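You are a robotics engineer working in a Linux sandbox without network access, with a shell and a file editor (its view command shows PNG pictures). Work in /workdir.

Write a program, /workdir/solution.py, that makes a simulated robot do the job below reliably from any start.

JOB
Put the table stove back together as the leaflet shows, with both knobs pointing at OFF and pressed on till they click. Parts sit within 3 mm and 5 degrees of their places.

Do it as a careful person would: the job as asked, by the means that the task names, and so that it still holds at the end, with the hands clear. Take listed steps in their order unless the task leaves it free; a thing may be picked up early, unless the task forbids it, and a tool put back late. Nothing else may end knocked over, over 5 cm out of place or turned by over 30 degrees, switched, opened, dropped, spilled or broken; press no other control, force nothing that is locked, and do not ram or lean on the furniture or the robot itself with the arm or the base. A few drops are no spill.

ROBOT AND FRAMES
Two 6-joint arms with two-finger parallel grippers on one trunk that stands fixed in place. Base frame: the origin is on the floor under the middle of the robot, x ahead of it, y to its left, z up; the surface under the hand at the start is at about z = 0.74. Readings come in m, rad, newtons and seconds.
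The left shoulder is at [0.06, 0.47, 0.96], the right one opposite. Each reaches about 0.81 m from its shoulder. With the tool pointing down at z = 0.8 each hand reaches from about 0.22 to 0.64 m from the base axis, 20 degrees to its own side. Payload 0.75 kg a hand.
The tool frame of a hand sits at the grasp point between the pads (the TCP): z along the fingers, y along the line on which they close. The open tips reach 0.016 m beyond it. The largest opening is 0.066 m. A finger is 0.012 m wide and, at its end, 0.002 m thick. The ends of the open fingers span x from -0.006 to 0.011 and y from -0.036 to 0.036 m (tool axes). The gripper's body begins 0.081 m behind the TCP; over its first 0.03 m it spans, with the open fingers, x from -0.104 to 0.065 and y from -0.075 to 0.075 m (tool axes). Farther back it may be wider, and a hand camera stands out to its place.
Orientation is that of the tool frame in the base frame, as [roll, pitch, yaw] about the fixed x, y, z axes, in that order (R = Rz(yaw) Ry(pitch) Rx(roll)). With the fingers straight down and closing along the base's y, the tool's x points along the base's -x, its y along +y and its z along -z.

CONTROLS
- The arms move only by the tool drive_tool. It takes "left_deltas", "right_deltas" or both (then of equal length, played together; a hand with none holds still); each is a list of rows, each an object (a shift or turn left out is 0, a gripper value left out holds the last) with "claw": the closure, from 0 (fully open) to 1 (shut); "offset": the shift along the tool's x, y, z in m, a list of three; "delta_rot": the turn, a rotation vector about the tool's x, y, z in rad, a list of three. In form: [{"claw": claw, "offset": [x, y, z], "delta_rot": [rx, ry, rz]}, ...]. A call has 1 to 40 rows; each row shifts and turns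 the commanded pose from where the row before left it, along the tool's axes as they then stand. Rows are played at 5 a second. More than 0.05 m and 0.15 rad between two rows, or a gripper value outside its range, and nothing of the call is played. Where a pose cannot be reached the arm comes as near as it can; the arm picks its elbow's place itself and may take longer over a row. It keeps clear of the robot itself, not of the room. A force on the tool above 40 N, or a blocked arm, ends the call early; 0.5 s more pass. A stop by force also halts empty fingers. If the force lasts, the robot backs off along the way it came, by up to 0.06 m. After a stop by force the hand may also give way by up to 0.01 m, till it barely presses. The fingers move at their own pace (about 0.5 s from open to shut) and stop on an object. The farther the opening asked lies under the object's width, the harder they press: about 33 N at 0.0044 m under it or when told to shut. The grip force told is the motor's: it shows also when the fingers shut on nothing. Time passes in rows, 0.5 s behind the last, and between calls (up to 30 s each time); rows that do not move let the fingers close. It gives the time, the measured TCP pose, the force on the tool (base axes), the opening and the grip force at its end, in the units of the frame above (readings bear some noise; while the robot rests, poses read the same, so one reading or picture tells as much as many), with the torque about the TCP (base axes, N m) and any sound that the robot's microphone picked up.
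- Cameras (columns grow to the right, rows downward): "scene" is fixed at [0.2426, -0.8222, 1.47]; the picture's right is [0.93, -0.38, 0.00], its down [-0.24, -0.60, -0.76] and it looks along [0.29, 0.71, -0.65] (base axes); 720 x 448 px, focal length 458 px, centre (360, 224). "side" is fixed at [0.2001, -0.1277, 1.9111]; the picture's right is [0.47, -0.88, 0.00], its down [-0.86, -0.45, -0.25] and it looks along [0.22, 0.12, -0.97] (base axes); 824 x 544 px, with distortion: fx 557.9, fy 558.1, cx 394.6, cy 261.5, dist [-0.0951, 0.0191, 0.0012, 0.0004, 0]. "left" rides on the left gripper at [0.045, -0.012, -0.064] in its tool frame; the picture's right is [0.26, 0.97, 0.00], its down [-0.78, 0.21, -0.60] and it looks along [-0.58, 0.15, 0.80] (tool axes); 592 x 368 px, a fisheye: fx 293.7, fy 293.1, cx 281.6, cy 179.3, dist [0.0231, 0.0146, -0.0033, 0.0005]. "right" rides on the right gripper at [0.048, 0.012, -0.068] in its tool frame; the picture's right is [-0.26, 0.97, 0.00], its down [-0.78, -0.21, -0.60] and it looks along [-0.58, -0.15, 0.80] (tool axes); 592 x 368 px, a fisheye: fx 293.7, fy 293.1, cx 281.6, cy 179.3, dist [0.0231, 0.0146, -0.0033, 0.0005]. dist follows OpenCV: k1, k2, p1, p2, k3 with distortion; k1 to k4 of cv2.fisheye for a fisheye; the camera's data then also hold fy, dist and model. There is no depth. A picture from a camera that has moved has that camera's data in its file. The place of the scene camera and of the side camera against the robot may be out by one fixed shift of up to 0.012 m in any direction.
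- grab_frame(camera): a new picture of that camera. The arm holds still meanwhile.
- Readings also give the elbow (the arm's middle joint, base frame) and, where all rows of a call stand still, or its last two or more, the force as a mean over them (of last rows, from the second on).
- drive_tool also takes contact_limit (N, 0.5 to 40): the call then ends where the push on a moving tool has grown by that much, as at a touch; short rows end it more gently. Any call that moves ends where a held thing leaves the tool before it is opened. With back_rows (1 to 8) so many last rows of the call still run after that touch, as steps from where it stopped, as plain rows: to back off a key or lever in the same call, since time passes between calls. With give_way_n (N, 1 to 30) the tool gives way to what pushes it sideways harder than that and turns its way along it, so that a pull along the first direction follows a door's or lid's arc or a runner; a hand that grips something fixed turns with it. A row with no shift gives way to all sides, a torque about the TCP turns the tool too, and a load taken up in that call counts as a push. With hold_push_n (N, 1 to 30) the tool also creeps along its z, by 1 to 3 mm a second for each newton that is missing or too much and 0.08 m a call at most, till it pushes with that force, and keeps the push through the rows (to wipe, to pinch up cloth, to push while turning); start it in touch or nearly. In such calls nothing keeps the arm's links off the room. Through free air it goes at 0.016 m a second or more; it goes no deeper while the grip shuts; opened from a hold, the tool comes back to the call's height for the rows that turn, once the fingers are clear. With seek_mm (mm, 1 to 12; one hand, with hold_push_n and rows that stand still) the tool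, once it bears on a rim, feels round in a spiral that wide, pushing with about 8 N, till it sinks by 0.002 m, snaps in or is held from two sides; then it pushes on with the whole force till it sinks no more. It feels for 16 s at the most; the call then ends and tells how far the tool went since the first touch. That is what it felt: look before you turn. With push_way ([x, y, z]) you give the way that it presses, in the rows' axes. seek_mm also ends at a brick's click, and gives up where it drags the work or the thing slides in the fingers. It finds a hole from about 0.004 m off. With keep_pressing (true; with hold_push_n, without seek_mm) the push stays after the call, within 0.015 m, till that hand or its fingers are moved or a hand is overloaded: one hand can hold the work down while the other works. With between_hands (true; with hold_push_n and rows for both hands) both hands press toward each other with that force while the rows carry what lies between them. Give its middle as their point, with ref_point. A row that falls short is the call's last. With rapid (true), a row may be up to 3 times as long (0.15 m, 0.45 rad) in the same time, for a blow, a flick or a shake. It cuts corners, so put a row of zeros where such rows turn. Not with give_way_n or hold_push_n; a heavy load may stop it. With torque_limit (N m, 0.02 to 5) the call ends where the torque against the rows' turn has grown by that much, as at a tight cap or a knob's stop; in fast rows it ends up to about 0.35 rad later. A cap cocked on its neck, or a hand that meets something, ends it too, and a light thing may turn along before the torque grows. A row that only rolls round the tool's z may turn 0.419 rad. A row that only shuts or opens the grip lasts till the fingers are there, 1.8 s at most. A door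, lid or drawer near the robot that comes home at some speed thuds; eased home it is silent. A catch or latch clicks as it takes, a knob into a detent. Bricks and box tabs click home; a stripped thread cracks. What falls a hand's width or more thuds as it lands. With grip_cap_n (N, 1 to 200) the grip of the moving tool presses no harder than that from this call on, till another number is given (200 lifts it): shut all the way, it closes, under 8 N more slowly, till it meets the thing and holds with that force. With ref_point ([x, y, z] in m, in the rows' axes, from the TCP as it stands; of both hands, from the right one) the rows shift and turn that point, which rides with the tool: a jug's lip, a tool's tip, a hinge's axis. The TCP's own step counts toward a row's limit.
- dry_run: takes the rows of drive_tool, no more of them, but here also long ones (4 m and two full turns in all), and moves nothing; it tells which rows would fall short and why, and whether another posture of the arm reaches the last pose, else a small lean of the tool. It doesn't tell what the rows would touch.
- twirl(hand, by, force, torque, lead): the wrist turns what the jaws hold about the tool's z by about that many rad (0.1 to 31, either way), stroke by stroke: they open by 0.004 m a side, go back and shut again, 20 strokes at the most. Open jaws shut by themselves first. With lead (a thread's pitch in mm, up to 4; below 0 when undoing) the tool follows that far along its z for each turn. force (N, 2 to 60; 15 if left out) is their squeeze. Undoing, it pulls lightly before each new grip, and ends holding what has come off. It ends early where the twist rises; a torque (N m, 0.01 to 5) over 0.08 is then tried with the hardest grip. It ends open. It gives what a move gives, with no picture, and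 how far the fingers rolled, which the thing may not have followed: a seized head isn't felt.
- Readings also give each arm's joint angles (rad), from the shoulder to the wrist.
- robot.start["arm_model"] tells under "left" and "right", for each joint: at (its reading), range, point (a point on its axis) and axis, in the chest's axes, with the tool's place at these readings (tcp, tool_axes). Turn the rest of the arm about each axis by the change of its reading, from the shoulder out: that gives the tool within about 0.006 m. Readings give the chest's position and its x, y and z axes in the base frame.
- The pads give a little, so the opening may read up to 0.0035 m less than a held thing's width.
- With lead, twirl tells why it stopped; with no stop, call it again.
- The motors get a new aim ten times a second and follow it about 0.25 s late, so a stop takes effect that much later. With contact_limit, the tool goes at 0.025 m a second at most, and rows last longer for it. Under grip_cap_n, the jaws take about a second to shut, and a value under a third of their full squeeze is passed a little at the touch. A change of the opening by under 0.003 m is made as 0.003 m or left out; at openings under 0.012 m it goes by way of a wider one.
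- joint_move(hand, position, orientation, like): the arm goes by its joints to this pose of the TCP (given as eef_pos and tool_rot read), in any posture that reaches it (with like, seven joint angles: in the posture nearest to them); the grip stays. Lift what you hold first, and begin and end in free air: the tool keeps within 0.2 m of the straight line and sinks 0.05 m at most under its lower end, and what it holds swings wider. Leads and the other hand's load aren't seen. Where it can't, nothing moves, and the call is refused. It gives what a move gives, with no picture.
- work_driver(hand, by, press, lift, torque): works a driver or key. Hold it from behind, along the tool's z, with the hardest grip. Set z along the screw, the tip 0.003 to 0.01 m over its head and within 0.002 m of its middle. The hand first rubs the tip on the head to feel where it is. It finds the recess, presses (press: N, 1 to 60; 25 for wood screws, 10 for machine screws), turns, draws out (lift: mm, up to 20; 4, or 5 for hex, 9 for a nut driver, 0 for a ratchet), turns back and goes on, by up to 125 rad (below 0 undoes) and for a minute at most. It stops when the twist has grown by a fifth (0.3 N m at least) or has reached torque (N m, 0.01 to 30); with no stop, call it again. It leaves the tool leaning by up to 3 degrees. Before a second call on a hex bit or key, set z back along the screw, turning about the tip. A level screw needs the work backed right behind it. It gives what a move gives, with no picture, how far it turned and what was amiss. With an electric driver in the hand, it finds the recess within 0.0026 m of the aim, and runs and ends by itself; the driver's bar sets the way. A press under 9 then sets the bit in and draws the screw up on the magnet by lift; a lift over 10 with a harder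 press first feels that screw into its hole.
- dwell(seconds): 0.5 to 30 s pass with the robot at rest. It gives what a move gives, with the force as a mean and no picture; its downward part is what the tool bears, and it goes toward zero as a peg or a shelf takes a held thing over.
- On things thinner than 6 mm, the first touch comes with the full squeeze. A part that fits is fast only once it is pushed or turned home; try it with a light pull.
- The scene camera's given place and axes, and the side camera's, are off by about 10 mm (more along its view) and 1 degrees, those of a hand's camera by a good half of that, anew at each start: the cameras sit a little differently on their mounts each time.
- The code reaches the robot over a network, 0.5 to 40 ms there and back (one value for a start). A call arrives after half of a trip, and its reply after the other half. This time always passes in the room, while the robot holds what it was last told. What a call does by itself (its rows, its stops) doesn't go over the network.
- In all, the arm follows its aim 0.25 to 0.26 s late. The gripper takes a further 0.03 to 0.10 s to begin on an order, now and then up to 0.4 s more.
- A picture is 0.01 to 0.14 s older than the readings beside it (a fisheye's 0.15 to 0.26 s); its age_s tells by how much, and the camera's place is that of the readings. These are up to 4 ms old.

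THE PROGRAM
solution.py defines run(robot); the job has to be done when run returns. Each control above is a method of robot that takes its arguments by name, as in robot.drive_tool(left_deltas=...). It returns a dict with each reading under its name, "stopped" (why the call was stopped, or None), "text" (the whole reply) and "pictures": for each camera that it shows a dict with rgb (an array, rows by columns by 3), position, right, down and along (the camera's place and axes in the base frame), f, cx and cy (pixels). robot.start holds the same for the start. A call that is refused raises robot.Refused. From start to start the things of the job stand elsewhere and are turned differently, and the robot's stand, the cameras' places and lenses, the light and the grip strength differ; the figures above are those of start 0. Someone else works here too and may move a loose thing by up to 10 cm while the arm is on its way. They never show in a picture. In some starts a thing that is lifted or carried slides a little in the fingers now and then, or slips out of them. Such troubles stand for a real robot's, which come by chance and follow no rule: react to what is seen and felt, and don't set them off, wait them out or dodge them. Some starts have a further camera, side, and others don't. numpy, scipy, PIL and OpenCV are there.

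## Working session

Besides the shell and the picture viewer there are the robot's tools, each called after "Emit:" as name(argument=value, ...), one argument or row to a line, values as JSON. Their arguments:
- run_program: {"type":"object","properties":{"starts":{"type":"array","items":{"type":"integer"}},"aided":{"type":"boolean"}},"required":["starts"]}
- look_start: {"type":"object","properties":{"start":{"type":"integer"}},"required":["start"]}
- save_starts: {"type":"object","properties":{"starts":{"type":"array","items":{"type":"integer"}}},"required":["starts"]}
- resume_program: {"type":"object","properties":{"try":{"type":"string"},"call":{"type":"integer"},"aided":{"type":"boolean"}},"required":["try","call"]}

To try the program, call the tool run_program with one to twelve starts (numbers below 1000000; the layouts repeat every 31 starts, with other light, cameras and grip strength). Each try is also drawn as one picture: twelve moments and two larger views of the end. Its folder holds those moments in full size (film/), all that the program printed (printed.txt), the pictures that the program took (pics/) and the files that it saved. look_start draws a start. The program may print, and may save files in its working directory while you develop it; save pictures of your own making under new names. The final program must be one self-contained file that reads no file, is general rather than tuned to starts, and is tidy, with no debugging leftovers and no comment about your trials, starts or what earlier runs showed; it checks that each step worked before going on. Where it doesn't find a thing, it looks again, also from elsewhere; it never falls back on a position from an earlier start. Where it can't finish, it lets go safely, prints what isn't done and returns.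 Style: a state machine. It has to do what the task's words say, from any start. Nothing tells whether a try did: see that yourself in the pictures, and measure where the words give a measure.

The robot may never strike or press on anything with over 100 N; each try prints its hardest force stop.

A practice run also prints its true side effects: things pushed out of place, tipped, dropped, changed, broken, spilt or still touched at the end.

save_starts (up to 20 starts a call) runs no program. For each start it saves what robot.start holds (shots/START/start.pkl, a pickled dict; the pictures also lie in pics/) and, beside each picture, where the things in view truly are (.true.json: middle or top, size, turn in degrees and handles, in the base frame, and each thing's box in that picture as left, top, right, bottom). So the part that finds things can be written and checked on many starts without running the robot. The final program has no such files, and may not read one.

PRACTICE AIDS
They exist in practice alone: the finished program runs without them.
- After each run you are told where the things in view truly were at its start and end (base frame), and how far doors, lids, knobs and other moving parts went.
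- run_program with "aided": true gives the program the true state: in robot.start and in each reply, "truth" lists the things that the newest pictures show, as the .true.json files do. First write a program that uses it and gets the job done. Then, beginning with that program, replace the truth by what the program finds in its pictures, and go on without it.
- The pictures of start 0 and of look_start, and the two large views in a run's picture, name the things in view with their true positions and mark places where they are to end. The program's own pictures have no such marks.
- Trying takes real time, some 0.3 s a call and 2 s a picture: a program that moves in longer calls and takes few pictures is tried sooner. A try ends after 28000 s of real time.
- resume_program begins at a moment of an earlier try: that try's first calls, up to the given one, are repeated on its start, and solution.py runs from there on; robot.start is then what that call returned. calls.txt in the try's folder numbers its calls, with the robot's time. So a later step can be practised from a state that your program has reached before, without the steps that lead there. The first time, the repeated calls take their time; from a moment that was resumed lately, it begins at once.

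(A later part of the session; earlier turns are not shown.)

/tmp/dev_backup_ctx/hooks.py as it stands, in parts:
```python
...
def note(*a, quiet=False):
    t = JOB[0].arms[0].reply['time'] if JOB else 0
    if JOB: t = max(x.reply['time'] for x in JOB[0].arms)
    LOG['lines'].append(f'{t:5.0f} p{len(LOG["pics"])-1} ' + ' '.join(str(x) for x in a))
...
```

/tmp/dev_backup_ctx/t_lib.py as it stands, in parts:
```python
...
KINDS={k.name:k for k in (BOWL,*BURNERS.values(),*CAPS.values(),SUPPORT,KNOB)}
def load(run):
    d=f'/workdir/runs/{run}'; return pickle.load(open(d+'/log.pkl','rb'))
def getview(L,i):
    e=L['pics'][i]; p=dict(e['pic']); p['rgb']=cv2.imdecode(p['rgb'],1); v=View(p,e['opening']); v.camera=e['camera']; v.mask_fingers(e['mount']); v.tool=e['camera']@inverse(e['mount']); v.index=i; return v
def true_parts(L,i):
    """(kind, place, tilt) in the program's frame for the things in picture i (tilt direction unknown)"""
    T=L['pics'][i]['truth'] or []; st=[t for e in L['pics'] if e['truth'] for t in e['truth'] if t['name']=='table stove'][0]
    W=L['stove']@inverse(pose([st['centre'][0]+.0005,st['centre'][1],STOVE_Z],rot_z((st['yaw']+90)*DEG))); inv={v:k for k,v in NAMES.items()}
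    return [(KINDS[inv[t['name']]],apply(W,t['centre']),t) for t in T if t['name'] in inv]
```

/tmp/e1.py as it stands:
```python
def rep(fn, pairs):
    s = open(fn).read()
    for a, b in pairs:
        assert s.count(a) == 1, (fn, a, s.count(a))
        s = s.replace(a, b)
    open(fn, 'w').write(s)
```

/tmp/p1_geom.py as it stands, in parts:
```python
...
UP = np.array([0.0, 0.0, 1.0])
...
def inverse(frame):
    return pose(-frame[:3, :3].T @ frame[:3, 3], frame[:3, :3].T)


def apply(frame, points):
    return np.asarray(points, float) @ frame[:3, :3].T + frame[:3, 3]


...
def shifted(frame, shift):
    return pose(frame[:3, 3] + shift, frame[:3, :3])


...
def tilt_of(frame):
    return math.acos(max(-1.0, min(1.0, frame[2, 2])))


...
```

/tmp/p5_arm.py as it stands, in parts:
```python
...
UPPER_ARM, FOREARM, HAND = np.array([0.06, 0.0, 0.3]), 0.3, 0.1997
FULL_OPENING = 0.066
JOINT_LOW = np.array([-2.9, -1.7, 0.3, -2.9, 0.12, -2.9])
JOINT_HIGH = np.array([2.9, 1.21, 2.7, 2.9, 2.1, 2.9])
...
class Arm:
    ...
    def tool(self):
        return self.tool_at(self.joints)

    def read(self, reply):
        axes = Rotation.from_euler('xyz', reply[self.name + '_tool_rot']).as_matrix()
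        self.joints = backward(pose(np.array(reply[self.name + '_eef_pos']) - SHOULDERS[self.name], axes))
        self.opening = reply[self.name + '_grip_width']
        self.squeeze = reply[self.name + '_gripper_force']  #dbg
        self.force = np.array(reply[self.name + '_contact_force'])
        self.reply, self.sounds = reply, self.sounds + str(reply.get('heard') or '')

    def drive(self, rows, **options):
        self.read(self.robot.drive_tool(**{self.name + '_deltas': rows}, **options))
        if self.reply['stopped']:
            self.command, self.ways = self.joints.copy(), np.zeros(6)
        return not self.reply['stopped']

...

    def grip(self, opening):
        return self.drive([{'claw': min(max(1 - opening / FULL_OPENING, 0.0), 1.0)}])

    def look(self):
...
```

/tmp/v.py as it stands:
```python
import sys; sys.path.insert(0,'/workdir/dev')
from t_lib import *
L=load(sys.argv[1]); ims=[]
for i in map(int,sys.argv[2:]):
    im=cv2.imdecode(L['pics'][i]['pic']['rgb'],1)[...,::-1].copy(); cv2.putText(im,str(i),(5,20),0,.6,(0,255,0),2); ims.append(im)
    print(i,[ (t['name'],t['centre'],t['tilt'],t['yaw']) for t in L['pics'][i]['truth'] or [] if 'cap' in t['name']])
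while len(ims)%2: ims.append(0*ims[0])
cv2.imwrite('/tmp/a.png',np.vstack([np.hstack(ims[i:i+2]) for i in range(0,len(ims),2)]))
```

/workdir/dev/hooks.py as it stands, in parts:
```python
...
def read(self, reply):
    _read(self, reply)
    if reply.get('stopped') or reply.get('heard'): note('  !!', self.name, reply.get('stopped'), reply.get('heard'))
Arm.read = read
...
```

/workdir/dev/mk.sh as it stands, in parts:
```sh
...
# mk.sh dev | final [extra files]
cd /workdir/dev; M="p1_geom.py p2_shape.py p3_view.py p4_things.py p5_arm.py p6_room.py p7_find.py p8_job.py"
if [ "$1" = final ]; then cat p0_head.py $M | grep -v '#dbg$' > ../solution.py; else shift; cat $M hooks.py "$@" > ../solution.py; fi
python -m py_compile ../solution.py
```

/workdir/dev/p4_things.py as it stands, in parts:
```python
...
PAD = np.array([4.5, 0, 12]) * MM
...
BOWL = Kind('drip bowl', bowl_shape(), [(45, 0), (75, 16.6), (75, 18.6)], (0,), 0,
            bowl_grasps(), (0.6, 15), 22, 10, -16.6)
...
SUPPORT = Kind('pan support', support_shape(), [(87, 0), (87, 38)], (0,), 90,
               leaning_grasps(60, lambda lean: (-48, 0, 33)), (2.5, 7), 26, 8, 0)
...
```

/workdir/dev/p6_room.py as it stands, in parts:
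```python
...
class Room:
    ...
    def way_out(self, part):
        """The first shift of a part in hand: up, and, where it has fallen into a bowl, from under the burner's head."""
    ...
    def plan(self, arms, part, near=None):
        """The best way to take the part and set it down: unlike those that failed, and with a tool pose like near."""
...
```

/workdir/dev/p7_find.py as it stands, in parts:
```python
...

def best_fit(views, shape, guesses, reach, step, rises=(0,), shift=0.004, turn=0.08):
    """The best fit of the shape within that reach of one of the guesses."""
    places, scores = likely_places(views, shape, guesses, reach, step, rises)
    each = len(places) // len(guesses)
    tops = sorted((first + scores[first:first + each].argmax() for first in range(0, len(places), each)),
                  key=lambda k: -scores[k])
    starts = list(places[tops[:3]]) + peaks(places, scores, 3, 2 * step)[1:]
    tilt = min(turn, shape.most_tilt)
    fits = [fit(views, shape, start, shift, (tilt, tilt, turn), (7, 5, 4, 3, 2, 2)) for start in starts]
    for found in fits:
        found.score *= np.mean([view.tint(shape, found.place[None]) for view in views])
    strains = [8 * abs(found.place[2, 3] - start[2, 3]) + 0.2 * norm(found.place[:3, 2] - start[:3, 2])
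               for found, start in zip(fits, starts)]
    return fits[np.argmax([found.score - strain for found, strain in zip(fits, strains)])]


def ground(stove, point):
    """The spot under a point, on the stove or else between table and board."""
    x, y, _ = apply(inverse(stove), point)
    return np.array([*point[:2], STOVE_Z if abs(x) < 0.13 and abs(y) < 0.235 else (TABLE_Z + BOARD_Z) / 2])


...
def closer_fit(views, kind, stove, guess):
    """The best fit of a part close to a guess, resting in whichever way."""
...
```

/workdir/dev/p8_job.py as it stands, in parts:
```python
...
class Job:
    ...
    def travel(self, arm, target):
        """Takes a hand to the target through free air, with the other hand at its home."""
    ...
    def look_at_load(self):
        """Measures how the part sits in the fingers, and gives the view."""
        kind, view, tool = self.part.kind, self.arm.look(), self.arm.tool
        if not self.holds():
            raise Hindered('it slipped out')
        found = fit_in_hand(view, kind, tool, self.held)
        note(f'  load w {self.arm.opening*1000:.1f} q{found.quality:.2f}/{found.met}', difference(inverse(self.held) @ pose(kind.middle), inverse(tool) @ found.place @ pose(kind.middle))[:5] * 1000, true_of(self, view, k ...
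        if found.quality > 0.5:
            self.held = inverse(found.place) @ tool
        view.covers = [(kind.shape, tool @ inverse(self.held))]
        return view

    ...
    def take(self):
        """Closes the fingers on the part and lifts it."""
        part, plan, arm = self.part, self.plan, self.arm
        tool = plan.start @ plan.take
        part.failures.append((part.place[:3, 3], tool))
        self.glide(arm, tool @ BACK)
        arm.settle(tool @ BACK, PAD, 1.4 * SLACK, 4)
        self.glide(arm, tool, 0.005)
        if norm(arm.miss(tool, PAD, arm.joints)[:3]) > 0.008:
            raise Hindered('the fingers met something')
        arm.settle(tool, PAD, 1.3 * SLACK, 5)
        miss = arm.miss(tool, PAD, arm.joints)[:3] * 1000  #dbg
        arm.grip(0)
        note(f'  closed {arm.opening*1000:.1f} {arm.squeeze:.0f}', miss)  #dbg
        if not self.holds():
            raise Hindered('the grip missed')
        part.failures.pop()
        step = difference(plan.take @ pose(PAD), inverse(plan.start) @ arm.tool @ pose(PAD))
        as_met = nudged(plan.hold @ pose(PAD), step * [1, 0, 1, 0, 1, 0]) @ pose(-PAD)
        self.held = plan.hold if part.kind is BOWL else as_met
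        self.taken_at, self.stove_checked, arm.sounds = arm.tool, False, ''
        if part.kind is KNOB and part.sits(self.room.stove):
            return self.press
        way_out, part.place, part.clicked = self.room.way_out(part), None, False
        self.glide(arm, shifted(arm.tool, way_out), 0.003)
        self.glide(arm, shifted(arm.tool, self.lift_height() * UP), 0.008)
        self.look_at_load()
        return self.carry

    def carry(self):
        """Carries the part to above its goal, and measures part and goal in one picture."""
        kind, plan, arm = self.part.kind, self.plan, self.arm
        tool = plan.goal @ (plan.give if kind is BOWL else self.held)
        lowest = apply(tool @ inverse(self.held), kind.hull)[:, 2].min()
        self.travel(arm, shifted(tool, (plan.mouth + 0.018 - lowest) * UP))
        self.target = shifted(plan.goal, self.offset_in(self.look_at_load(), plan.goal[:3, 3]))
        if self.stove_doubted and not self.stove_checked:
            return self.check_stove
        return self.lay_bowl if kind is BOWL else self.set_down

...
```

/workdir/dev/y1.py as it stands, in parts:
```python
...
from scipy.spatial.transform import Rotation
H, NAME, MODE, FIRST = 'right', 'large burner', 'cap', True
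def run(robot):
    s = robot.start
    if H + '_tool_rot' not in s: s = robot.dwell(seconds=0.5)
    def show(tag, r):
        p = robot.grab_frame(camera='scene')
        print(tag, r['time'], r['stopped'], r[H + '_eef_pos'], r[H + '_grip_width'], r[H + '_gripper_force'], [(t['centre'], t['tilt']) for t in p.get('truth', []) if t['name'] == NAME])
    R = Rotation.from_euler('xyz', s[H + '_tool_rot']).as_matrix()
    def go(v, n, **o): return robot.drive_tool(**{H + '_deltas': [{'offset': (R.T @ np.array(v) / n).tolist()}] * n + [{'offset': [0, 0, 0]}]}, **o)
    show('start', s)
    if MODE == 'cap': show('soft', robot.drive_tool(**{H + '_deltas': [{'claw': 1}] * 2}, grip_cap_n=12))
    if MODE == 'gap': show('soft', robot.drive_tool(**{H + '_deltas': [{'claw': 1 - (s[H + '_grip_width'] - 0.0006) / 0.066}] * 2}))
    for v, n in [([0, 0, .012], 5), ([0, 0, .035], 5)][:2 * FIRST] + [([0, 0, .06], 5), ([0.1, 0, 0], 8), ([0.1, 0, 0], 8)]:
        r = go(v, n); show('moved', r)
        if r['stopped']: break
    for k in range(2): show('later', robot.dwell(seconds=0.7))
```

```bash
cd /workdir/dev; export OMP_NUM_THREADS=1; python - <<'E'
exec(open('/tmp/e1.py').read())
rep('p5_arm.py',[("""    def grip(self, opening):
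        return self.drive([{'claw': min(max(1 - opening / FULL_OPENING, 0.0), 1.0)}])
""","""    def grip(self, opening, squeeze=FULL_SQUEEZE):
        return self.drive([{'claw': min(max(1 - opening / FULL_OPENING, 0.0), 1.0)}], grip_cap_n=squeeze)
"""),("FULL_OPENING = 0.066\n","FULL_OPENING, FULL_SQUEEZE, GENTLE_SQUEEZE = 0.066, 200, 11\n")])
rep('p8_job.py',[("""        \"\"\"Closes the fingers on the part and lifts it.\"\"\"
""","""        \"\"\"Closes the fingers on the part and lifts it; a small one gently held, as a hard grip could shoot it away.\"\"\"
"""),("""        way_out, part.place, part.clicked = self.room.way_out(part), None, False
""","""        way_out, part.place, part.clicked = self.room.way_out(part), None, False
        if part.kind not in (BOWL, SUPPORT):
            arm.grip(0, GENTLE_SQUEEZE)
"""),("""        self.travel(arm, shifted(tool, (plan.mouth + 0.018 - lowest) * UP))
""","""        self.travel(arm, shifted(tool, (plan.mouth + 0.018 - lowest) * UP))
        arm.grip(0)
""")])
rep('hooks.py',[("""    if reply.get('stopped') or reply.get('heard'): note(""","""    if 'left the tool' in str(reply.get('stopped')): note('  SLIP', JOB[0].part, apply(inverse(JOB[0].room.stove) @ self.tool, PAD) * 1000, 'z', self.tool[:3, 2] * 10, f'w {self.opening*1000:.1f}')
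    if reply.get('stopped') or reply.get('heard'): note(""")])
rep('p8_job.py',[("""note(f'  load w {self.arm.opening*1000:.1f} q""","""note(f'  load w {self.arm.opening*1000:.1f} {self.arm.squeeze:.0f}N q""")])
E
./mk.sh dev
```

```text
(no output)
```

Emit:
run_program(
  starts=[102,105,140,146,149,156],
  aided=true,
)

```text
start 102: the program ran to its end; ended at 915 s after 622 calls; force stops 0; side effects: none; picture: runs/054_start102/film.png
truly, at the start (base frame, m): table stove middle [0.559, 0.003, 0.782], turned -90.0 degrees; drip bowl middle [0.407, 0.428, 0.757], turned 33.0 degrees; pan support middle [0.652, 0.49, 0.765], turned -128.0 degrees; small burner middle [0.321, 0.239, 0.76], turned 153.0 degrees; small burner cap middle [0.341, 0.13, 0.755], turned -150.0 degrees; drip bowl middle [0.41, -0.365, 0.757], turned -90.0 degrees; pan support middle [0.598, -0.365, 0.767], turned -45.0 degrees; large burner middle [0.365, -0.238, 0.76], turned -74.0 degrees; large burner cap middle [0.352, -0.087, 0.755], turned -93.0 degrees; stove knob middle [0.36, 0.034, 0.762], turned -128.0 degrees; stove knob middle [0.356, -0.028, 0.762], turned -58.0 degrees; narrow white board middle [0.358, 0.003, 0.744], turned -93.0 degrees
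truly, at the end (base frame, m): table stove middle [0.559, 0.003, 0.782], turned -90.0 degrees; drip bowl middle [0.586, 0.126, 0.8], turned -95.0 degrees; pan support middle [0.585, 0.125, 0.827], turned -135.0 degrees; small burner middle [0.586, 0.126, 0.805], turned -70.0 degrees; small burner cap middle [0.586, 0.126, 0.826], turned -170.0 degrees; drip bowl middle [0.583, -0.119, 0.8], turned -120.0 degrees; pan support middle [0.584, -0.118, 0.827], turned -46.0 degrees; large burner middle [0.584, -0.118, 0.805], turned 21.0 degrees; large burner cap middle [0.584, -0.119, 0.826], turned -134.0 degrees; stove knob middle [0.463, 0.037, 0.824], turned -91.0 degrees; stove knob middle [0.462, -0.029, 0.824], turned -90.0 degrees; white cake box right front ear middle [0.411, 0.649, 0.741], turned to -0.0 degrees (shut 90.0, open 0.0); long grey board middle [0.51, -0.365, 0.744], turned -90.0 degrees; long white board middle [0.533, 0.398, 0.744], turned -89.0 degrees; white cake box right side middle [0.518, 0.649, 0.741], turned to -0.0 degrees (shut 90.0, open 0.0); white cake box inner wall middle [0.358, 0.76, 0.741], turned to -0.0 degrees (shut 90.0, open 0.0)
truly, parts that move: white cake box right side turns from 90 (shut) to 0 (open) degrees: -0 at the start, -0 to -0 on the way, -0 at the end; white cake box right back ear turns from 90 (shut) to 0 (open) degrees: 0 at the start, 0 to 0 on the way, 0 at the end; white cake box right front ear turns from 90 (shut) to 0 (open) degrees: -0 at the start, -0 to -0 on the way, -0 at the end; white cake box inner wall turns from 90 (shut) to 0 (open) degrees: -0 at the start, -0 to -0 on the way, -0 at the end; white cake box right lid wing turns from 90 (shut) to 0 (open) degrees: 0 at the start, 0 to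 0 on the way, 0 at the end; white cake box back wall turns from 90 (shut) to 0 (open) degrees: 0 at the start, 0 to 0 on the way, 0 at the end
tries [2, 4, 1, 1, 1, 1, 1, 1, 2, 1] cpu 118

start 105: the program ran to its end; ended at 946 s after 624 calls; force stops 0; side effects: none; picture: runs/054_start105/film.png
truly, at the start (base frame, m): table stove middle [0.56, 0.0, 0.782], turned -90.0 degrees; drip bowl middle [0.445, 0.376, 0.757], turned -88.0 degrees; pan support middle [0.704, 0.411, 0.766], turned 47.0 degrees; small burner middle [0.381, 0.194, 0.768], turned 92.0 degrees; small burner cap middle [0.376, 0.105, 0.755], turned 163.0 degrees; drip bowl middle [0.364, -0.346, 0.757], turned 106.0 degrees; pan support middle [0.598, -0.365, 0.767], turned -45.0 degrees; large burner middle [0.365, -0.2, 0.768], turned 22.0 degrees; large burner cap middle [0.365, -0.09, 0.755], turned -90.0 degrees; stove knob middle [0.365, 0.031, 0.762], turned -125.0 degrees; stove knob middle [0.365, -0.031, 0.762], turned -55.0 degrees; narrow white board middle [0.365, 0.0, 0.744], turned -90.0 degrees; long white board middle [0.545, 0.379, 0.744], turned -88.0 degrees; long grey board middle [0.51, -0.365, 0.744], turned -90.0 degrees
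truly, at the end (base frame, m): table stove middle [0.56, 0.0, 0.782], turned -90.0 degrees; drip bowl middle [0.586, 0.124, 0.8], turned -61.0 degrees; pan support middle [0.585, 0.122, 0.827], turned 45.0 degrees; small burner middle [0.585, 0.122, 0.805], turned 62.0 degrees; small burner cap middle [0.585, 0.122, 0.826], turned 141.0 degrees; drip bowl middle [0.585, -0.12, 0.8], turned 10.0 degrees; pan support middle [0.586, -0.121, 0.827], turned -45.0 degrees; large burner middle [0.586, -0.122, 0.805], turned -28.0 degrees; large burner cap middle [0.585, -0.122, 0.826], turned -106.0 degrees; stove knob middle [0.464, 0.033, 0.824], turned -91.0 degrees; stove knob middle [0.464, -0.033, 0.824], turned -89.0 degrees; white cake box right front ear middle [0.411, 0.65, 0.741], turned to -0.0 degrees (shut 90.0, open 0.0); long grey board middle [0.51, -0.365, 0.744], turned -90.0 degrees; long white board middle [0.545, 0.379, 0.744], turned -88.0 degrees; white cake box right side middle [0.518, 0.65, 0.741], turned to -0.0 degrees (shut 90.0, open 0.0); white cake box inner wall middle [0.358, 0.76, 0.741], turned to -0.0 degrees (shut 90.0, open 0.0)
truly, parts that move: white cake box right side turns from 90 (shut) to 0 (open) degrees: -0 at the start, -0 to -0 on the way, -0 at the end; white cake box right back ear turns from 90 (shut) to 0 (open) degrees: 0 at the start, 0 to 0 on the way, 0 at the end; white cake box right front ear turns from 90 (shut) to 0 (open) degrees: -0 at the start, -0 to -0 on the way, -0 at the end; white cake box inner wall turns from 90 (shut) to 0 (open) degrees: -0 at the start, -0 to -0 on the way, -0 at the end; white cake box right lid wing turns from 90 (shut) to 0 (open) degrees: 0 at the start, 0 to 0 on the way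, 0 at the end; white cake box back wall turns from 90 (shut) to 0 (open) degrees: 0 at the start, 0 to 0 on the way, 0 at the end
left small cap: stopped in row 6 (left hand): the held thing left the tool; the commanded pose is now the measured one
right pan support: stopped in row 5 (right hand): the held thing left the tool; the commanded pose is now the measured one
tries [4, 2, 1, 1, 2, 1, 1, 2, 1, 1] cpu 143

start 140: the program ran to its end; ended at 914 s after 630 calls; force stops 0; side effects: none; picture: runs/054_start140/film.png
truly, at the start (base frame, m): table stove middle [0.51, 0.06, 0.782], turned -90.0 degrees; drip bowl middle [0.337, 0.441, 0.757], turned 164.0 degrees; pan support middle [0.609, 0.478, 0.766], turned 175.0 degrees; small burner middle [0.313, 0.259, 0.768], turned -153.0 degrees; small burner cap middle [0.293, 0.182, 0.755], turned 28.0 degrees; drip bowl middle [0.343, -0.296, 0.757], turned -91.0 degrees; pan support middle [0.53, -0.283, 0.767], turned -92.0 degrees; large burner middle [0.296, -0.135, 0.768], turned -35.0 degrees; large burner cap middle [0.309, -0.034, 0.755], turned -89.0 degrees; stove knob middle [0.307, 0.087, 0.762], turned -124.0 degrees; stove knob middle [0.308, 0.025, 0.762], turned -54.0 degrees; narrow white board middle [0.307, 0.056, 0.744], turned -89.0 degrees; long white board middle [0.482, 0.426, 0.744], turned -93.0 degrees; long grey board middle [0.443, -0.298, 0.744], turned -91.0 degrees
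truly, at the end (base frame, m): table stove middle [0.51, 0.06, 0.782], turned -90.0 degrees; drip bowl middle [0.535, 0.182, 0.8], turned -95.0 degrees; pan support middle [0.535, 0.182, 0.827], turned 135.0 degrees; small burner middle [0.536, 0.181, 0.805], turned -113.0 degrees; small burner cap middle [0.536, 0.181, 0.826], turned 71.0 degrees; drip bowl middle [0.535, -0.061, 0.8], turned -135.0 degrees; pan support middle [0.536, -0.061, 0.827], turned -45.0 degrees; large burner middle [0.535, -0.062, 0.805], turned -2.0 degrees; large burner cap middle [0.535, -0.063, 0.826], turned -120.0 degrees; stove knob middle [0.414, 0.092, 0.824], turned -90.0 degrees; stove knob middle [0.414, 0.026, 0.824], turned -89.0 degrees; long white board middle [0.482, 0.426, 0.744], turned -93.0 degrees; long grey board middle [0.443, -0.298, 0.744], turned -91.0 degrees; white cake box right front ear middle [0.361, 0.699, 0.741], turned to -0.0 degrees (shut 90.0, open 0.0); folded orange t-shirt middle [0.605, -0.525, 0.771], turned -89.0 degrees; white cake box right side middle [0.468, 0.699, 0.741], turned to -0.0 degrees (shut 90.0, open 0.0)
truly, parts that move: white cake box right side turns from 90 (shut) to 0 (open) degrees: -0 at the start, -0 to -0 on the way, -0 at the end; white cake box right back ear turns from 90 (shut) to 0 (open) degrees: 0 at the start, 0 to 0 on the way, 0 at the end; white cake box right front ear turns from 90 (shut) to 0 (open) degrees: -0 at the start, -0 to -0 on the way, -0 at the end; white cake box inner wall turns from 90 (shut) to 0 (open) degrees: -0 at the start, -0 to -0 on the way, -0 at the end; white cake box right lid wing turns from 90 (shut) to 0 (open) degrees: 0 at the start, 0 to 0 on the way, 0 at the end
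tries [2, 2, 1, 1, 2, 1, 1, 1, 1, 1] cpu 128

start 146: the program ran to its end; ended at 1068 s after 677 calls; force stops 0; side effects: none; picture: runs/054_start146/film.png
truly, at the start (base frame, m): table stove middle [0.51, 0.1, 0.782], turned -90.0 degrees; drip bowl middle [0.383, 0.531, 0.757], turned -36.0 degrees; pan support middle [0.598, 0.545, 0.766], turned -92.0 degrees; small burner middle [0.314, 0.291, 0.768], turned -119.0 degrees; small burner cap middle [0.304, 0.191, 0.755], turned -88.0 degrees; drip bowl middle [0.328, -0.333, 0.757], turned -145.0 degrees; pan support middle [0.59, -0.242, 0.767], turned 93.0 degrees; large burner middle [0.317, -0.143, 0.765], turned -53.0 degrees; large burner cap middle [0.311, 0.011, 0.755], turned -88.0 degrees; stove knob middle [0.306, 0.132, 0.762], turned -123.0 degrees; stove knob middle [0.309, 0.07, 0.762], turned -53.0 degrees; narrow white board middle [0.307, 0.101, 0.744], turned -88.0 degrees; long grey board middle [0.466, -0.258, 0.744], turned -90.0 degrees; long white board middle [0.478, 0.476, 0.744], turned -92.0 degrees
truly, at the end (base frame, m): table stove middle [0.51, 0.1, 0.782], turned -90.0 degrees; drip bowl middle [0.535, 0.222, 0.8], turned 51.0 degrees; pan support middle [0.536, 0.222, 0.827], turned -135.0 degrees; small burner middle [0.536, 0.222, 0.805], turned -158.0 degrees; small burner cap middle [0.537, 0.222, 0.826], turned -146.0 degrees; drip bowl middle [0.535, -0.021, 0.8], turned 95.0 degrees; pan support middle [0.535, -0.022, 0.827], turned 135.0 degrees; large burner middle [0.536, -0.022, 0.805], turned 56.0 degrees; large burner cap middle [0.536, -0.023, 0.826], turned -117.0 degrees; stove knob middle [0.414, 0.133, 0.824],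 turned -91.0 degrees; stove knob middle [0.414, 0.067, 0.824], turned -90.0 degrees; long white board middle [0.478, 0.476, 0.744], turned -92.0 degrees; long grey board middle [0.467, -0.258, 0.744], turned -90.0 degrees; folded orange t-shirt middle [0.605, -0.475, 0.771], turned -89.0 degrees; white cake box right front ear middle [0.361, 0.749, 0.741], turned to -0.0 degrees (shut 90.0, open 0.0); folded grey t-shirt middle [0.615, -0.471, 0.75], turned -91.0 degrees
truly, parts that move: white cake box right side turns from 90 (shut) to 0 (open) degrees: -0 at the start, -0 to -0 on the way, -0 at the end; white cake box right back ear turns from 90 (shut) to 0 (open) degrees: 0 at the start, 0 to 0 on the way, 0 at the end; white cake box right front ear turns from 90 (shut) to 0 (open) degrees: -0 at the start, -0 to -0 on the way, -0 at the end; white cake box right lid wing turns from 90 (shut) to 0 (open) degrees: 0 at the start, 0 to 0 on the way, 0 at the end
left small cap: stopped in row 7 (left hand): the held thing left the tool; the commanded pose is now the measured one
tries [2, 2, 1, 1, 4, 1, 1, 1, 1, 1] cpu 167

start 149: the program ran to its end; ended at 840 s after 550 calls; force stops 0; side effects: none; picture: runs/054_start149/film.png
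truly, at the start (base frame, m): table stove middle [0.56, 0.0, 0.782], turned -90.0 degrees; drip bowl middle [0.416, 0.39, 0.757], turned -93.0 degrees; pan support middle [0.668, 0.444, 0.765], turned 17.0 degrees; small burner middle [0.346, 0.153, 0.768], turned 5.0 degrees; small burner cap middle [0.365, 0.09, 0.755], turned -90.0 degrees; drip bowl middle [0.359, -0.434, 0.757], turned 168.0 degrees; pan support middle [0.598, -0.365, 0.767], turned -45.0 degrees; large burner middle [0.338, -0.238, 0.764], turned -180.0 degrees; large burner cap middle [0.356, -0.11, 0.755], turned 1.0 degrees; stove knob middle [0.365, 0.031, 0.762], turned -125.0 degrees; stove knob middle [0.365, -0.031, 0.762], turned -55.0 degrees; narrow white board middle [0.365, 0.0, 0.744], turned -90.0 degrees; long grey board middle [0.51, -0.365, 0.744], turned -90.0 degrees; long white board middle [0.516, 0.384, 0.744], turned -93.0 degrees
truly, at the end (base frame, m): table stove middle [0.56, 0.0, 0.782], turned -90.0 degrees; drip bowl middle [0.586, 0.122, 0.8], turned -35.0 degrees; pan support middle [0.586, 0.122, 0.827], turned -45.0 degrees; small burner middle [0.586, 0.122, 0.805], turned -15.0 degrees; small burner cap middle [0.586, 0.123, 0.826], turned -70.0 degrees; drip bowl middle [0.585, -0.122, 0.8], turned -26.0 degrees; pan support middle [0.586, -0.122, 0.827], turned -46.0 degrees; large burner middle [0.586, -0.122, 0.805], turned -58.0 degrees; large burner cap middle [0.586, -0.122, 0.826], turned 11.0 degrees; stove knob middle [0.464, 0.033, 0.824], turned -90.0 degrees; stove knob middle [0.464, -0.033, 0.824], turned -89.0 degrees; white cake box right front ear middle [0.411, 0.649, 0.741], turned to -0.0 degrees (shut 90.0, open 0.0); long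 white board middle [0.516, 0.384, 0.744], turned -93.0 degrees; long grey board middle [0.51, -0.365, 0.744], turned -90.0 degrees; white cake box right side middle [0.518, 0.649, 0.741], turned to -0.0 degrees (shut 90.0, open 0.0); white cake box inner wall middle [0.358, 0.76, 0.741], turned to -0.0 degrees (shut 90.0, open 0.0)
truly, parts that move: white cake box right side turns from 90 (shut) to 0 (open) degrees: -0 at the start, -0 to -0 on the way, -0 at the end; white cake box right back ear turns from 90 (shut) to 0 (open) degrees: 0 at the start, 0 to 0 on the way, 0 at the end; white cake box right front ear turns from 90 (shut) to 0 (open) degrees: -0 at the start, -0 to -0 on the way, -0 at the end; white cake box inner wall turns from 90 (shut) to 0 (open) degrees: -0 at the start, -0 to -0 on the way, -0 at the end; white cake box front wall turns from 90 (shut) to 0 (open) degrees: -0 at the start, -0 to -0 on the way, -0 at the end; white cake box right lid wing turns from 90 (shut) to 0 (open) degrees: 0 at the start, 0 to 0 on the way, 0 at the end
tries [2, 2, 1, 1, 1, 1, 1, 1, 1, 1] cpu 114

start 156: the program ran to its end; ended at 919 s after 619 calls; force stops 0; side effects: none; picture: runs/054_start156/film.png
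truly, at the start (base frame, m): table stove middle [0.56, 0.0, 0.782], turned -90.0 degrees; drip bowl middle [0.364, 0.4, 0.757], turned -98.0 degrees; pan support middle [0.641, 0.361, 0.767], turned 2.0 degrees; small burner middle [0.325, 0.242, 0.76], turned 127.0 degrees; small burner cap middle [0.348, 0.137, 0.755], turned -19.0 degrees; drip bowl middle [0.41, -0.365, 0.757], turned -90.0 degrees; pan support middle [0.642, -0.352, 0.767], turned -91.0 degrees; large burner middle [0.391, -0.234, 0.763], turned -135.0 degrees; large burner cap middle [0.371, -0.086, 0.755], turned -89.0 degrees; stove knob middle [0.368, 0.035, 0.762], turned -124.0 degrees; stove knob middle [0.37, -0.027, 0.762], turned -54.0 degrees; long white board middle [0.509, 0.381, 0.744], turned -88.0 degrees; narrow white board middle [0.369, 0.004, 0.744], turned -89.0 degrees
truly, at the end (base frame, m): table stove middle [0.56, 0.0, 0.782], turned -90.0 degrees; drip bowl middle [0.585, 0.123, 0.8], turned -4.0 degrees; pan support middle [0.585, 0.122, 0.827], turned -45.0 degrees; small burner middle [0.586, 0.122, 0.805], turned -104.0 degrees; small burner cap middle [0.586, 0.122, 0.826], turned -58.0 degrees; drip bowl middle [0.586, -0.123, 0.8], turned -127.0 degrees; pan support middle [0.585, -0.122, 0.827], turned -45.0 degrees; large burner middle [0.586, -0.122, 0.805], turned -57.0 degrees; large burner cap middle [0.586, -0.122, 0.826], turned -89.0 degrees; stove knob middle [0.464, 0.033, 0.824], turned -91.0 degrees; stove knob middle [0.464, -0.033, 0.824], turned -89.0 degrees; white cake box right front ear middle [0.411, 0.649, 0.741], turned to -0.0 degrees (shut 90.0, open 0.0); long white board middle [0.509, 0.381, 0.744], turned -88.0 degrees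; long grey board middle [0.51, -0.365, 0.744], turned -90.0 degrees; white cake box right side middle [0.518, 0.649, 0.741], turned to -0.0 degrees (shut 90.0, open 0.0); white cake box inner wall middle [0.358, 0.76, 0.741], turned to -0.0 degrees (shut 90.0, open 0.0)
truly, parts that move: white cake box right side turns from 90 (shut) to 0 (open) degrees: -0 at the start, -0 to -0 on the way, -0 at the end; white cake box right front ear turns from 90 (shut) to 0 (open) degrees: -0 at the start, -0 to -0 on the way, -0 at the end; white cake box inner wall turns from 90 (shut) to 0 (open) degrees: -0 at the start, -0 to -0 on the way, -0 at the end; white cake box right back ear turns from 90 (shut) to 0 (open) degrees: 0 at the start, 0 to 0 on the way, 0 at the end; white cake box front wall turns from 90 (shut) to 0 (open) degrees: -0 at the start, -0 to -0 on the way, -0 at the end; white cake box right lid wing turns from 90 (shut) to 0 (open) degrees: 0 at the start, 0 to 0 on the way, 0 at the end
tries [2, 2, 1, 1, 1, 1, 1, 1, 1, 1] cpu 118
```

```bash
cd /workdir/dev; for s in 105 146; do echo == $s; grep -A9 SLIP ../runs/054_start$s/notes.txt | grep "SLIP\|adopt\|pre " | cut -c1-150; done; echo; awk '/take left small cap/{f=1} /approach right large cap/{f=0} f' ../runs/054_start146/notes.txt | grep -v "choose\|stove q\|set_down\|let_go\|withdraw\|carry \|approach\|  rest\|  down\|!!\|TROUBLE" | cut -c1-150; echo; for s in 102 105 140 146 149 156; do grep -B0 "  load" ../runs/054_start$s/notes.txt | awk '{ if ($6+0 < 20) print }' | cut -c1-130 | head -8 | cut -c12-; done | head -30
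```

```text
== 105
  510 p45   SLIP left small cap [-187.1  107.3   -3.1] z [ 3.4 -0.5 -9.4] w 17.4
  528 p47   adopt left small cap s0.76 q0.84/124 at [-184.5  110.2  -53.9] tilt 0
  716 p61   SLIP right pan support [  -1.3 -397.2   90.7] z [ 1.2  1.2 -9.8] w 0.0
  731 p63   adopt right pan support s0.81 q0.84/280 at [  20.3 -377.4  -40.1] tilt 0
  744 p64   pre right pan support s0.78 q0.88/97 at [  19.6 -377.6  -39.7] tilt 0 moved [-0.7 -0.2  0.4]
== 146
  508 p43   SLIP left small cap [-31.3  96.7  59.6] z [ -0.1   0.  -10. ] w 27.8
  523 p45   adopt left small cap s0.76 q0.86/102 at [-95.6  79.5   5.6] tilt 1

  483 p42 take left small cap
  498 p42   closed 44.8 33 [-1.   0.4 -0.5]
  504 p43   load w 45.2 12N q0.86/49 [ -0.1   1.1   0.3  -0.1 -13.4]  TRUE [ 0.  -0.   1.4] tilt 0 yaw 1 z -14
  508 p43   SLIP left small cap [-31.3  96.7  59.6] z [ -0.1   0.  -10. ] w 27.8
  508 p43 recover left small cap
  511 p43 find left small cap
  523 p45   adopt left small cap s0.76 q0.86/102 at [-95.6  79.5   5.6] tilt 1
  523 p45   plan left cost 0.25 lean 0>0 final True
  536 p46   spigot 0.60
  536 p46   pre left small cap s0.60 q0.75/52 at [-95.   79.7   6.9] tilt 43 moved [0.6 0.2 1.4]
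  536 p46   plan left cost 2.19 lean 48>50 final False
  551 p47   spigot 0.22
  551 p47   pre left small cap s0.57 q0.68/50 at [-95.7  79.4   5.9] tilt 0 moved [-0.7 -0.4 -1. ]
  551 p47   plan left cost 0.58 lean 5>5 final True
  561 p48   spigot 0.56
  561 p48   pre left small cap s0.61 q0.74/52 at [-95.5  80.    6.4] tilt 50 moved [0.2 0.6 0.5]
  561 p48   plan left cost 2.20 lean 50>55 final False
  574 p49   spigot 0.22
  574 p49   pre left small cap s0.49 q0.59/43 at [-96.1  79.6   5.7] tilt 0 moved [-0.6 -0.4 -0.7]
  574 p49 find left small cap
  592 p51   adopt left small cap s0.82 q0.90/133 at [-95.2  79.    5.5] tilt 2
  592 p51   plan left cost 0.25 lean 0>0 final True
  605 p52   spigot 0.53
  605 p52   pre left small cap s0.62 q0.75/52 at [-95.2  79.8   7. ] tilt 43 moved [0.  0.8 1.5]
  605 p52   plan left cost 2.17 lean 48>50 final False
  620 p53   spigot 0.19
  620 p53   pre left small cap s0.59 q0.71/52 at [-95.7  79.9   5.9] tilt 0 moved [-0.5  0.  -1.1]
  620 p53   plan left cost 0.58 lean 5>5 final True
  630 p54   spigot 0.82
  630 p54   pre left small cap s0.60 q0.73/51 at [-95.4  79.8   6.6] tilt 51 moved [ 0.3 -0.   0.7]
  630 p54   plan left cost 2.20 lean 51>55 final False
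  643 p55   spigot 0.20
  643 p55   pre left small cap s0.47 q0.56/41 at [-95.8  79.6   5.7] tilt 0 moved [-0.4 -0.3 -0.9]
  643 p55 find left small cap
  660 p57   adopt left small cap s0.79 q0.87/129 at [-95.3  79.2   5.4] tilt 2
  660 p57   plan left cost 0.26 lean 0>0 final True
  674 p58   spigot 0.57
  674 p58   pre left small cap s0.76 q0.93/65 at [-95.7  79.7   6.8] tilt 2 moved [-0.4  0.5  1.4]
  674 p58   plan left cost 0.18 lean 0>0 final True
  674 p58 take left small cap
  681 p58   closed 44.8 33 [ 0.2  0.7 -0.4]
  686 p59   load w 45.2 12N q0.96/55 [ -0.2   0.9  -0.4   2.4 -15.9]  TRUE [ 1.1 -1.   1. ] tilt 0 yaw -20 z 46
  694 p60   load w 44.8 32N q0.87/47 [ -0.5   0.6  -0.4   5.7 -16.7]  TRUE [ 0.  -0.3  0.5] tilt 1 yaw -60 z 36
  706 p61   spigot 0.51
  706 p61   after q0.74/51 [0.7 0.4 0.9] tilt 2.0 yaw -80.0 TRUE [ 1.8 -0.4 -0. ] tilt 0 yaw -56 z 11





 load w 45.3 12N q0.89/55 [ -0.7   1.8   1.4 -11.6  11.2]  TRUE [3.5 4.9 0.4] tilt 1 yaw -118 z -22


 load w 57.0 11N q0.87/53 [-1.4 -0.3 -0.2 -5.1  3.8]  TRUE [-2.3  3.3 -0.4] tilt 0 yaw 11 z -23




 load w 45.5 12N q0.80/49 [-0.3 -0.2  0.4  8.5  1.9]  TRUE [ 1.5 -0.1 -0. ] tilt 1 yaw -178 z -17


 load w 57.7 11N q0.89/47 [ 0.2 -0.1  1.5 -3.6  6.2]  TRUE [ 1.4  0.6 -0.1] tilt 0 yaw 112 z -15




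 load w 45.3 12N q0.75/40 [ 0.2 -0.6  0.8 -0.7  3.6]  TRUE [ 0.9 -1.7  0.5] tilt 0 yaw -63 z -15


 load w 57.3 12N q0.80/44 [ 0.4 -0.2  1.1  2.8 -2.7]  TRUE [ 1.7 -0.6  0.9] tilt 0 yaw 55 z -15




 load w 44.8 12N q0.76/41 [ -0.4   1.   -0.2 -16.   -7.3]  TRUE [ 0.5 -0.7  0.6] tilt 0 yaw -28 z -14
```

```bash
cd /workdir/dev; export OMP_NUM_THREADS=1; python /tmp/v.py 054_start146 46 47 48 58
```

```text
46 [('small burner cap', [0.415, 0.179, 0.815], 0, -110.0), ('large burner cap', [0.311, 0.011, 0.755], 0, -88.0)]
47 [('small burner cap', [0.415, 0.179, 0.815], 0, -110.0), ('large burner cap', [0.311, 0.011, 0.755], 0, -88.0)]
48 [('small burner cap', [0.415, 0.179, 0.815], 0, -110.0), ('large burner cap', [0.311, 0.011, 0.755], 0, -88.0)]
58 [('small burner cap', [0.415, 0.179, 0.815], 0, -110.0), ('large burner cap', [0.311, 0.011, 0.755], 0, -88.0)]
```

View /tmp/a.png

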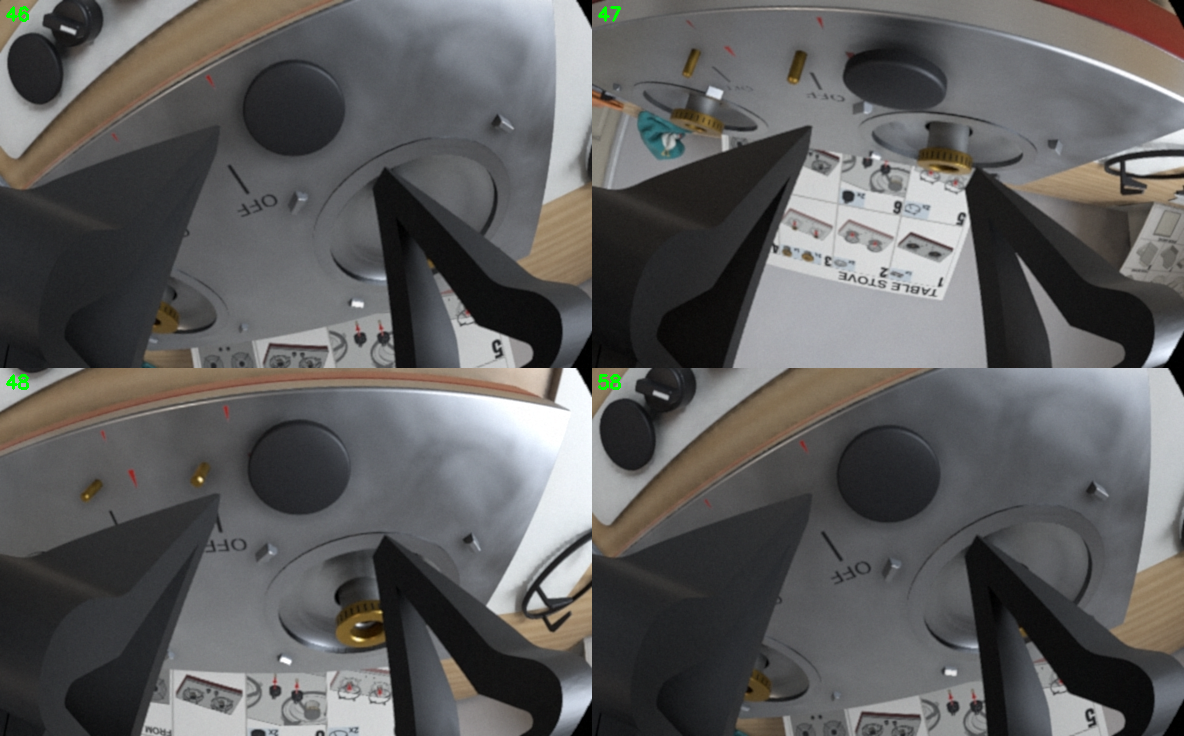

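```bash
cd /workdir/dev; export OMP_NUM_THREADS=1; cat > t_pre2.py <<'E'
from t_lib import *
import t_lib
t_lib.note=lambda *a,**k:None
old=t_lib.best_fit
src=open('/workdir/dev/p7_find.py').read(); a=src.index('def best_fit'); b=src.index('def ground'); s=src[a:b]
s=s.replace("""    tops = sorted((first + scores[first:first + each].argmax() for first in range(0, len(places), each)),
                  key=lambda k: -scores[k])
    starts = list(places[tops[:3]]) + peaks""","""    tops = [first + scores[first:first + each].argmax() for first in range(0, len(places), each)]
    starts = list(places[tops[:1] + sorted(tops[1:], key=lambda k: -scores[k])[:3]]) + peaks""")
exec(s,t_lib.__dict__); new=t_lib.best_fit
n=0
for run in sorted(glob.glob('/workdir/runs/054*')+glob.glob('/workdir/runs/042*')+glob.glob('/workdir/runs/044*')):
    L=load(run.split('/')[-1]); last={}
    for k in L['keeps']:
        if k['tag']=='adopt' or k['tag']=='pre':
            kind=KINDS[k['kind']]
            if k['tag']=='pre' and kind.family in('cap','burner') and kind.name in last:
                v=getview(L,k['pic']); stove=L['pics'][k['pic']]['stove']; R=[]
                T=[(c,t) for kk,c,t in true_parts(L,k['pic']) if kk is kind]
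                for f in (old,new):
                    t_lib.best_fit=f; R.append(t_lib.closer_fit([v],kind,stove,last[kind.name]))
                n+=1
                if abs(tilt_of(R[0].place)-tilt_of(R[1].place))>4*DEG or T and abs(tilt_of(R[1].place)/DEG-T[0][1]['tilt'])>10 and T[0][1]['tilt']<120:
                    print(run[-12:],k['pic'],kind.name,[f'{r.score:.2f} t{tilt_of(r.place)/DEG:.0f}' for r in R],T and T[0][1]['tilt'],flush=True)
            last[kind.name]=k['place']
print(n)
E
time python t_pre2.py
```

```text
/042_start10 33 small burner ['0.03 t77', '0.03 t77'] 0
/042_start10 45 small burner ['0.00 t64', '0.00 t64'] 0
s/044_start5 51 small cap ['0.59 t62', '0.59 t62'] 119
s/044_start8 67 large cap ['0.52 t66', '0.52 t66'] 115
054_start140 43 small cap ['0.63 t38', '0.73 t1'] 0
054_start146 46 small cap ['0.60 t43', '0.75 t2'] 0
054_start146 48 small cap ['0.61 t50', '0.78 t1'] 0
054_start146 52 small cap ['0.62 t43', '0.78 t2'] 0
054_start146 54 small cap ['0.60 t51', '0.77 t1'] 0
126
real	0m47.170s
user	0m45.464s
sys	0m0.400s
```

```bash
cd /workdir/dev; python - <<'E'
exec(open('/tmp/e1.py').read())
rep('p7_find.py',[("""    tops = sorted((first + scores[first:first + each].argmax() for first in range(0, len(places), each)),
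                  key=lambda k: -scores[k])
    starts = list(places[tops[:3]]) + peaks""","""    tops = [first + scores[first:first + each].argmax() for first in range(0, len(places), each)]
    starts = list(places[tops[:1] + sorted(tops[1:], key=lambda k: -scores[k])[:3]]) + peaks""")])
E
sed "s/'right', 'large burner', 'cap', True/'right', 'large burner cap', 'cap', False/; s/grip_cap_n=12/grip_cap_n=11/" y1.py > ../solution.py; for r in 034_start102 034_start105 051_start156; do echo $r; cat ../runs/$r/printed.txt | head -2; grep grab ../runs/$r/calls.txt | awk '{printf "%d:%s ", NR+3, $1}' | cut -d' ' -f22-52; done
```

```text
034_start102
right large burner: stopped in row 6 (right hand): the held thing left the tool; the commanded pose is now the measured one
not done: the right large burner is not in its place
25:110 26:116 27:128 28:133 29:140 30:147 31:153 32:166 33:171 34:178 35:187 36:193 37:210 38:217 39:232 40:236 41:241 42:246 43:253 44:257 45:264 46:268 47:272 48:276 49:280 50:284 51:288 52:295 53:299 54:303 55:307
034_start105
left small cap: stopped in row 5 (left hand): the held thing left the tool; the commanded pose is now the measured one
left knob: out of reach
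25:109 26:115 27:127 28:132 29:150 30:164 31:171 32:179 33:185 34:197 35:202 36:209 37:218 38:224 39:238 40:245 41:252 42:258 43:284 44:291 45:302 46:309 47:313 48:318 49:332 50:338 51:350 52:357 53:369 54:375 55:385
051_start156
right large burner: stopped in row 6 (right hand): the held thing left the tool; the commanded pose is now the measured one
right large cap: stopped in row 5 (right hand): the held thing left the tool; the commanded pose is now the measured one
25:108 26:115 27:128 28:133 29:150 30:165 31:172 32:183 33:189 34:202 35:207 36:221 37:228 38:236 39:242 40:263 41:270 42:289 43:293 44:298 45:306 46:311 47:336 48:343 49:354 50:359 51:369 52:376 53:384 54:391 55:395
```

Emit:
resume_program(
  try="045_start140",
  call=389,
  aided=true,
)

```text
start 140: the program ran to its end; ended at 609 s after 9 calls; force stops 0; side effects: none; picture: runs/055_start140/film.png
truly, at the start (base frame, m): table stove middle [0.51, 0.06, 0.782], turned -90.0 degrees; drip bowl middle [0.337, 0.441, 0.757], turned 164.0 degrees; pan support middle [0.609, 0.478, 0.766], turned 175.0 degrees; small burner middle [0.313, 0.259, 0.768], turned -153.0 degrees; small burner cap middle [0.293, 0.182, 0.755], turned 28.0 degrees; drip bowl middle [0.343, -0.296, 0.757], turned -91.0 degrees; pan support middle [0.53, -0.283, 0.767], turned -92.0 degrees; large burner middle [0.296, -0.135, 0.768], turned -35.0 degrees; large burner cap middle [0.309, -0.034, 0.755], turned -89.0 degrees; stove knob middle [0.307, 0.087, 0.762], turned -124.0 degrees; stove knob middle [0.308, 0.025, 0.762], turned -54.0 degrees; narrow white board middle [0.307, 0.056, 0.744], turned -89.0 degrees; long white board middle [0.482, 0.426, 0.744], turned -93.0 degrees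; long grey board middle [0.443, -0.298, 0.744], turned -91.0 degrees
truly, at the end (base frame, m): table stove middle [0.51, 0.06, 0.782], turned -90.0 degrees; drip bowl middle [0.535, 0.182, 0.8], turned -95.0 degrees; pan support middle [0.609, 0.478, 0.766], turned 175.0 degrees; small burner middle [0.536, 0.182, 0.805], turned -114.0 degrees; small burner cap middle [0.536, 0.182, 0.826], turned 74.0 degrees; drip bowl middle [0.537, -0.063, 0.8], turned 152.0 degrees; pan support middle [0.53, -0.283, 0.767], turned -92.0 degrees; large burner middle [0.536, -0.062, 0.805], turned 4.0 degrees; large burner cap middle [0.354, -0.092, 0.754], turned -103.0 degrees; stove knob middle [0.307, 0.087, 0.762], turned -124.0 degrees; stove knob middle [0.308, 0.025, 0.762], turned -54.0 degrees; narrow white board middle [0.307, 0.056, 0.744], turned -89.0 degrees; long grey board middle [0.443, -0.298, 0.744], turned -91.0 degrees; long white board middle [0.482, 0.426, 0.744], turned -93.0 degrees; white cake box right front ear middle [0.361, 0.699, 0.741], turned to -0.0 degrees (shut 90.0, open 0.0); white cake box right side middle [0.468, 0.699, 0.741], turned to -0.0 degrees (shut 90.0, open 0.0)
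truly, parts that move: white cake box right side turns from 90 (shut) to 0 (open) degrees: -0 at the start, -0 to -0 on the way, -0 at the end; white cake box right back ear turns from 90 (shut) to 0 (open) degrees: 0 at the start, 0 to 0 on the way, 0 at the end; white cake box right front ear turns from 90 (shut) to 0 (open) degrees: -0 at the start, -0 to -0 on the way, -0 at the end; white cake box inner wall turns from 90 (shut) to 0 (open) degrees: -0 at the start, -0 to -0 on the way, -0 at the end
start 603.2 None [0.3094, -0.0361, 0.8201] 0.0566 33.4 [([0.308, -0.036, 0.799], 0)]
soft 604.1 None [0.3092, -0.0356, 0.8211] 0.0571 11.5 [([0.308, -0.036, 0.8], 0)]
moved 606.4 stopped in row 6 (right hand): the held thing left the tool; the commanded pose is now the measured one [0.3107, -0.0353, 0.8809] 0.036 0.1 [([0.354, -0.092, 0.754], 162)]
later 607.7 None [0.3104, -0.0352, 0.8809] 0.018 0.0 [([0.354, -0.092, 0.754], 162)]
later 608.9 None [0.31, -0.035, 0.8812] 0.0003 0.1 [([0.354, -0.092, 0.754], 162)]
```

```bash
cd /workdir/dev; sed "s/'right', 'large burner', 'cap', True/'right', 'large burner cap', 'gap', False/" y1.py > ../solution.py
```

```text
(no output)
```

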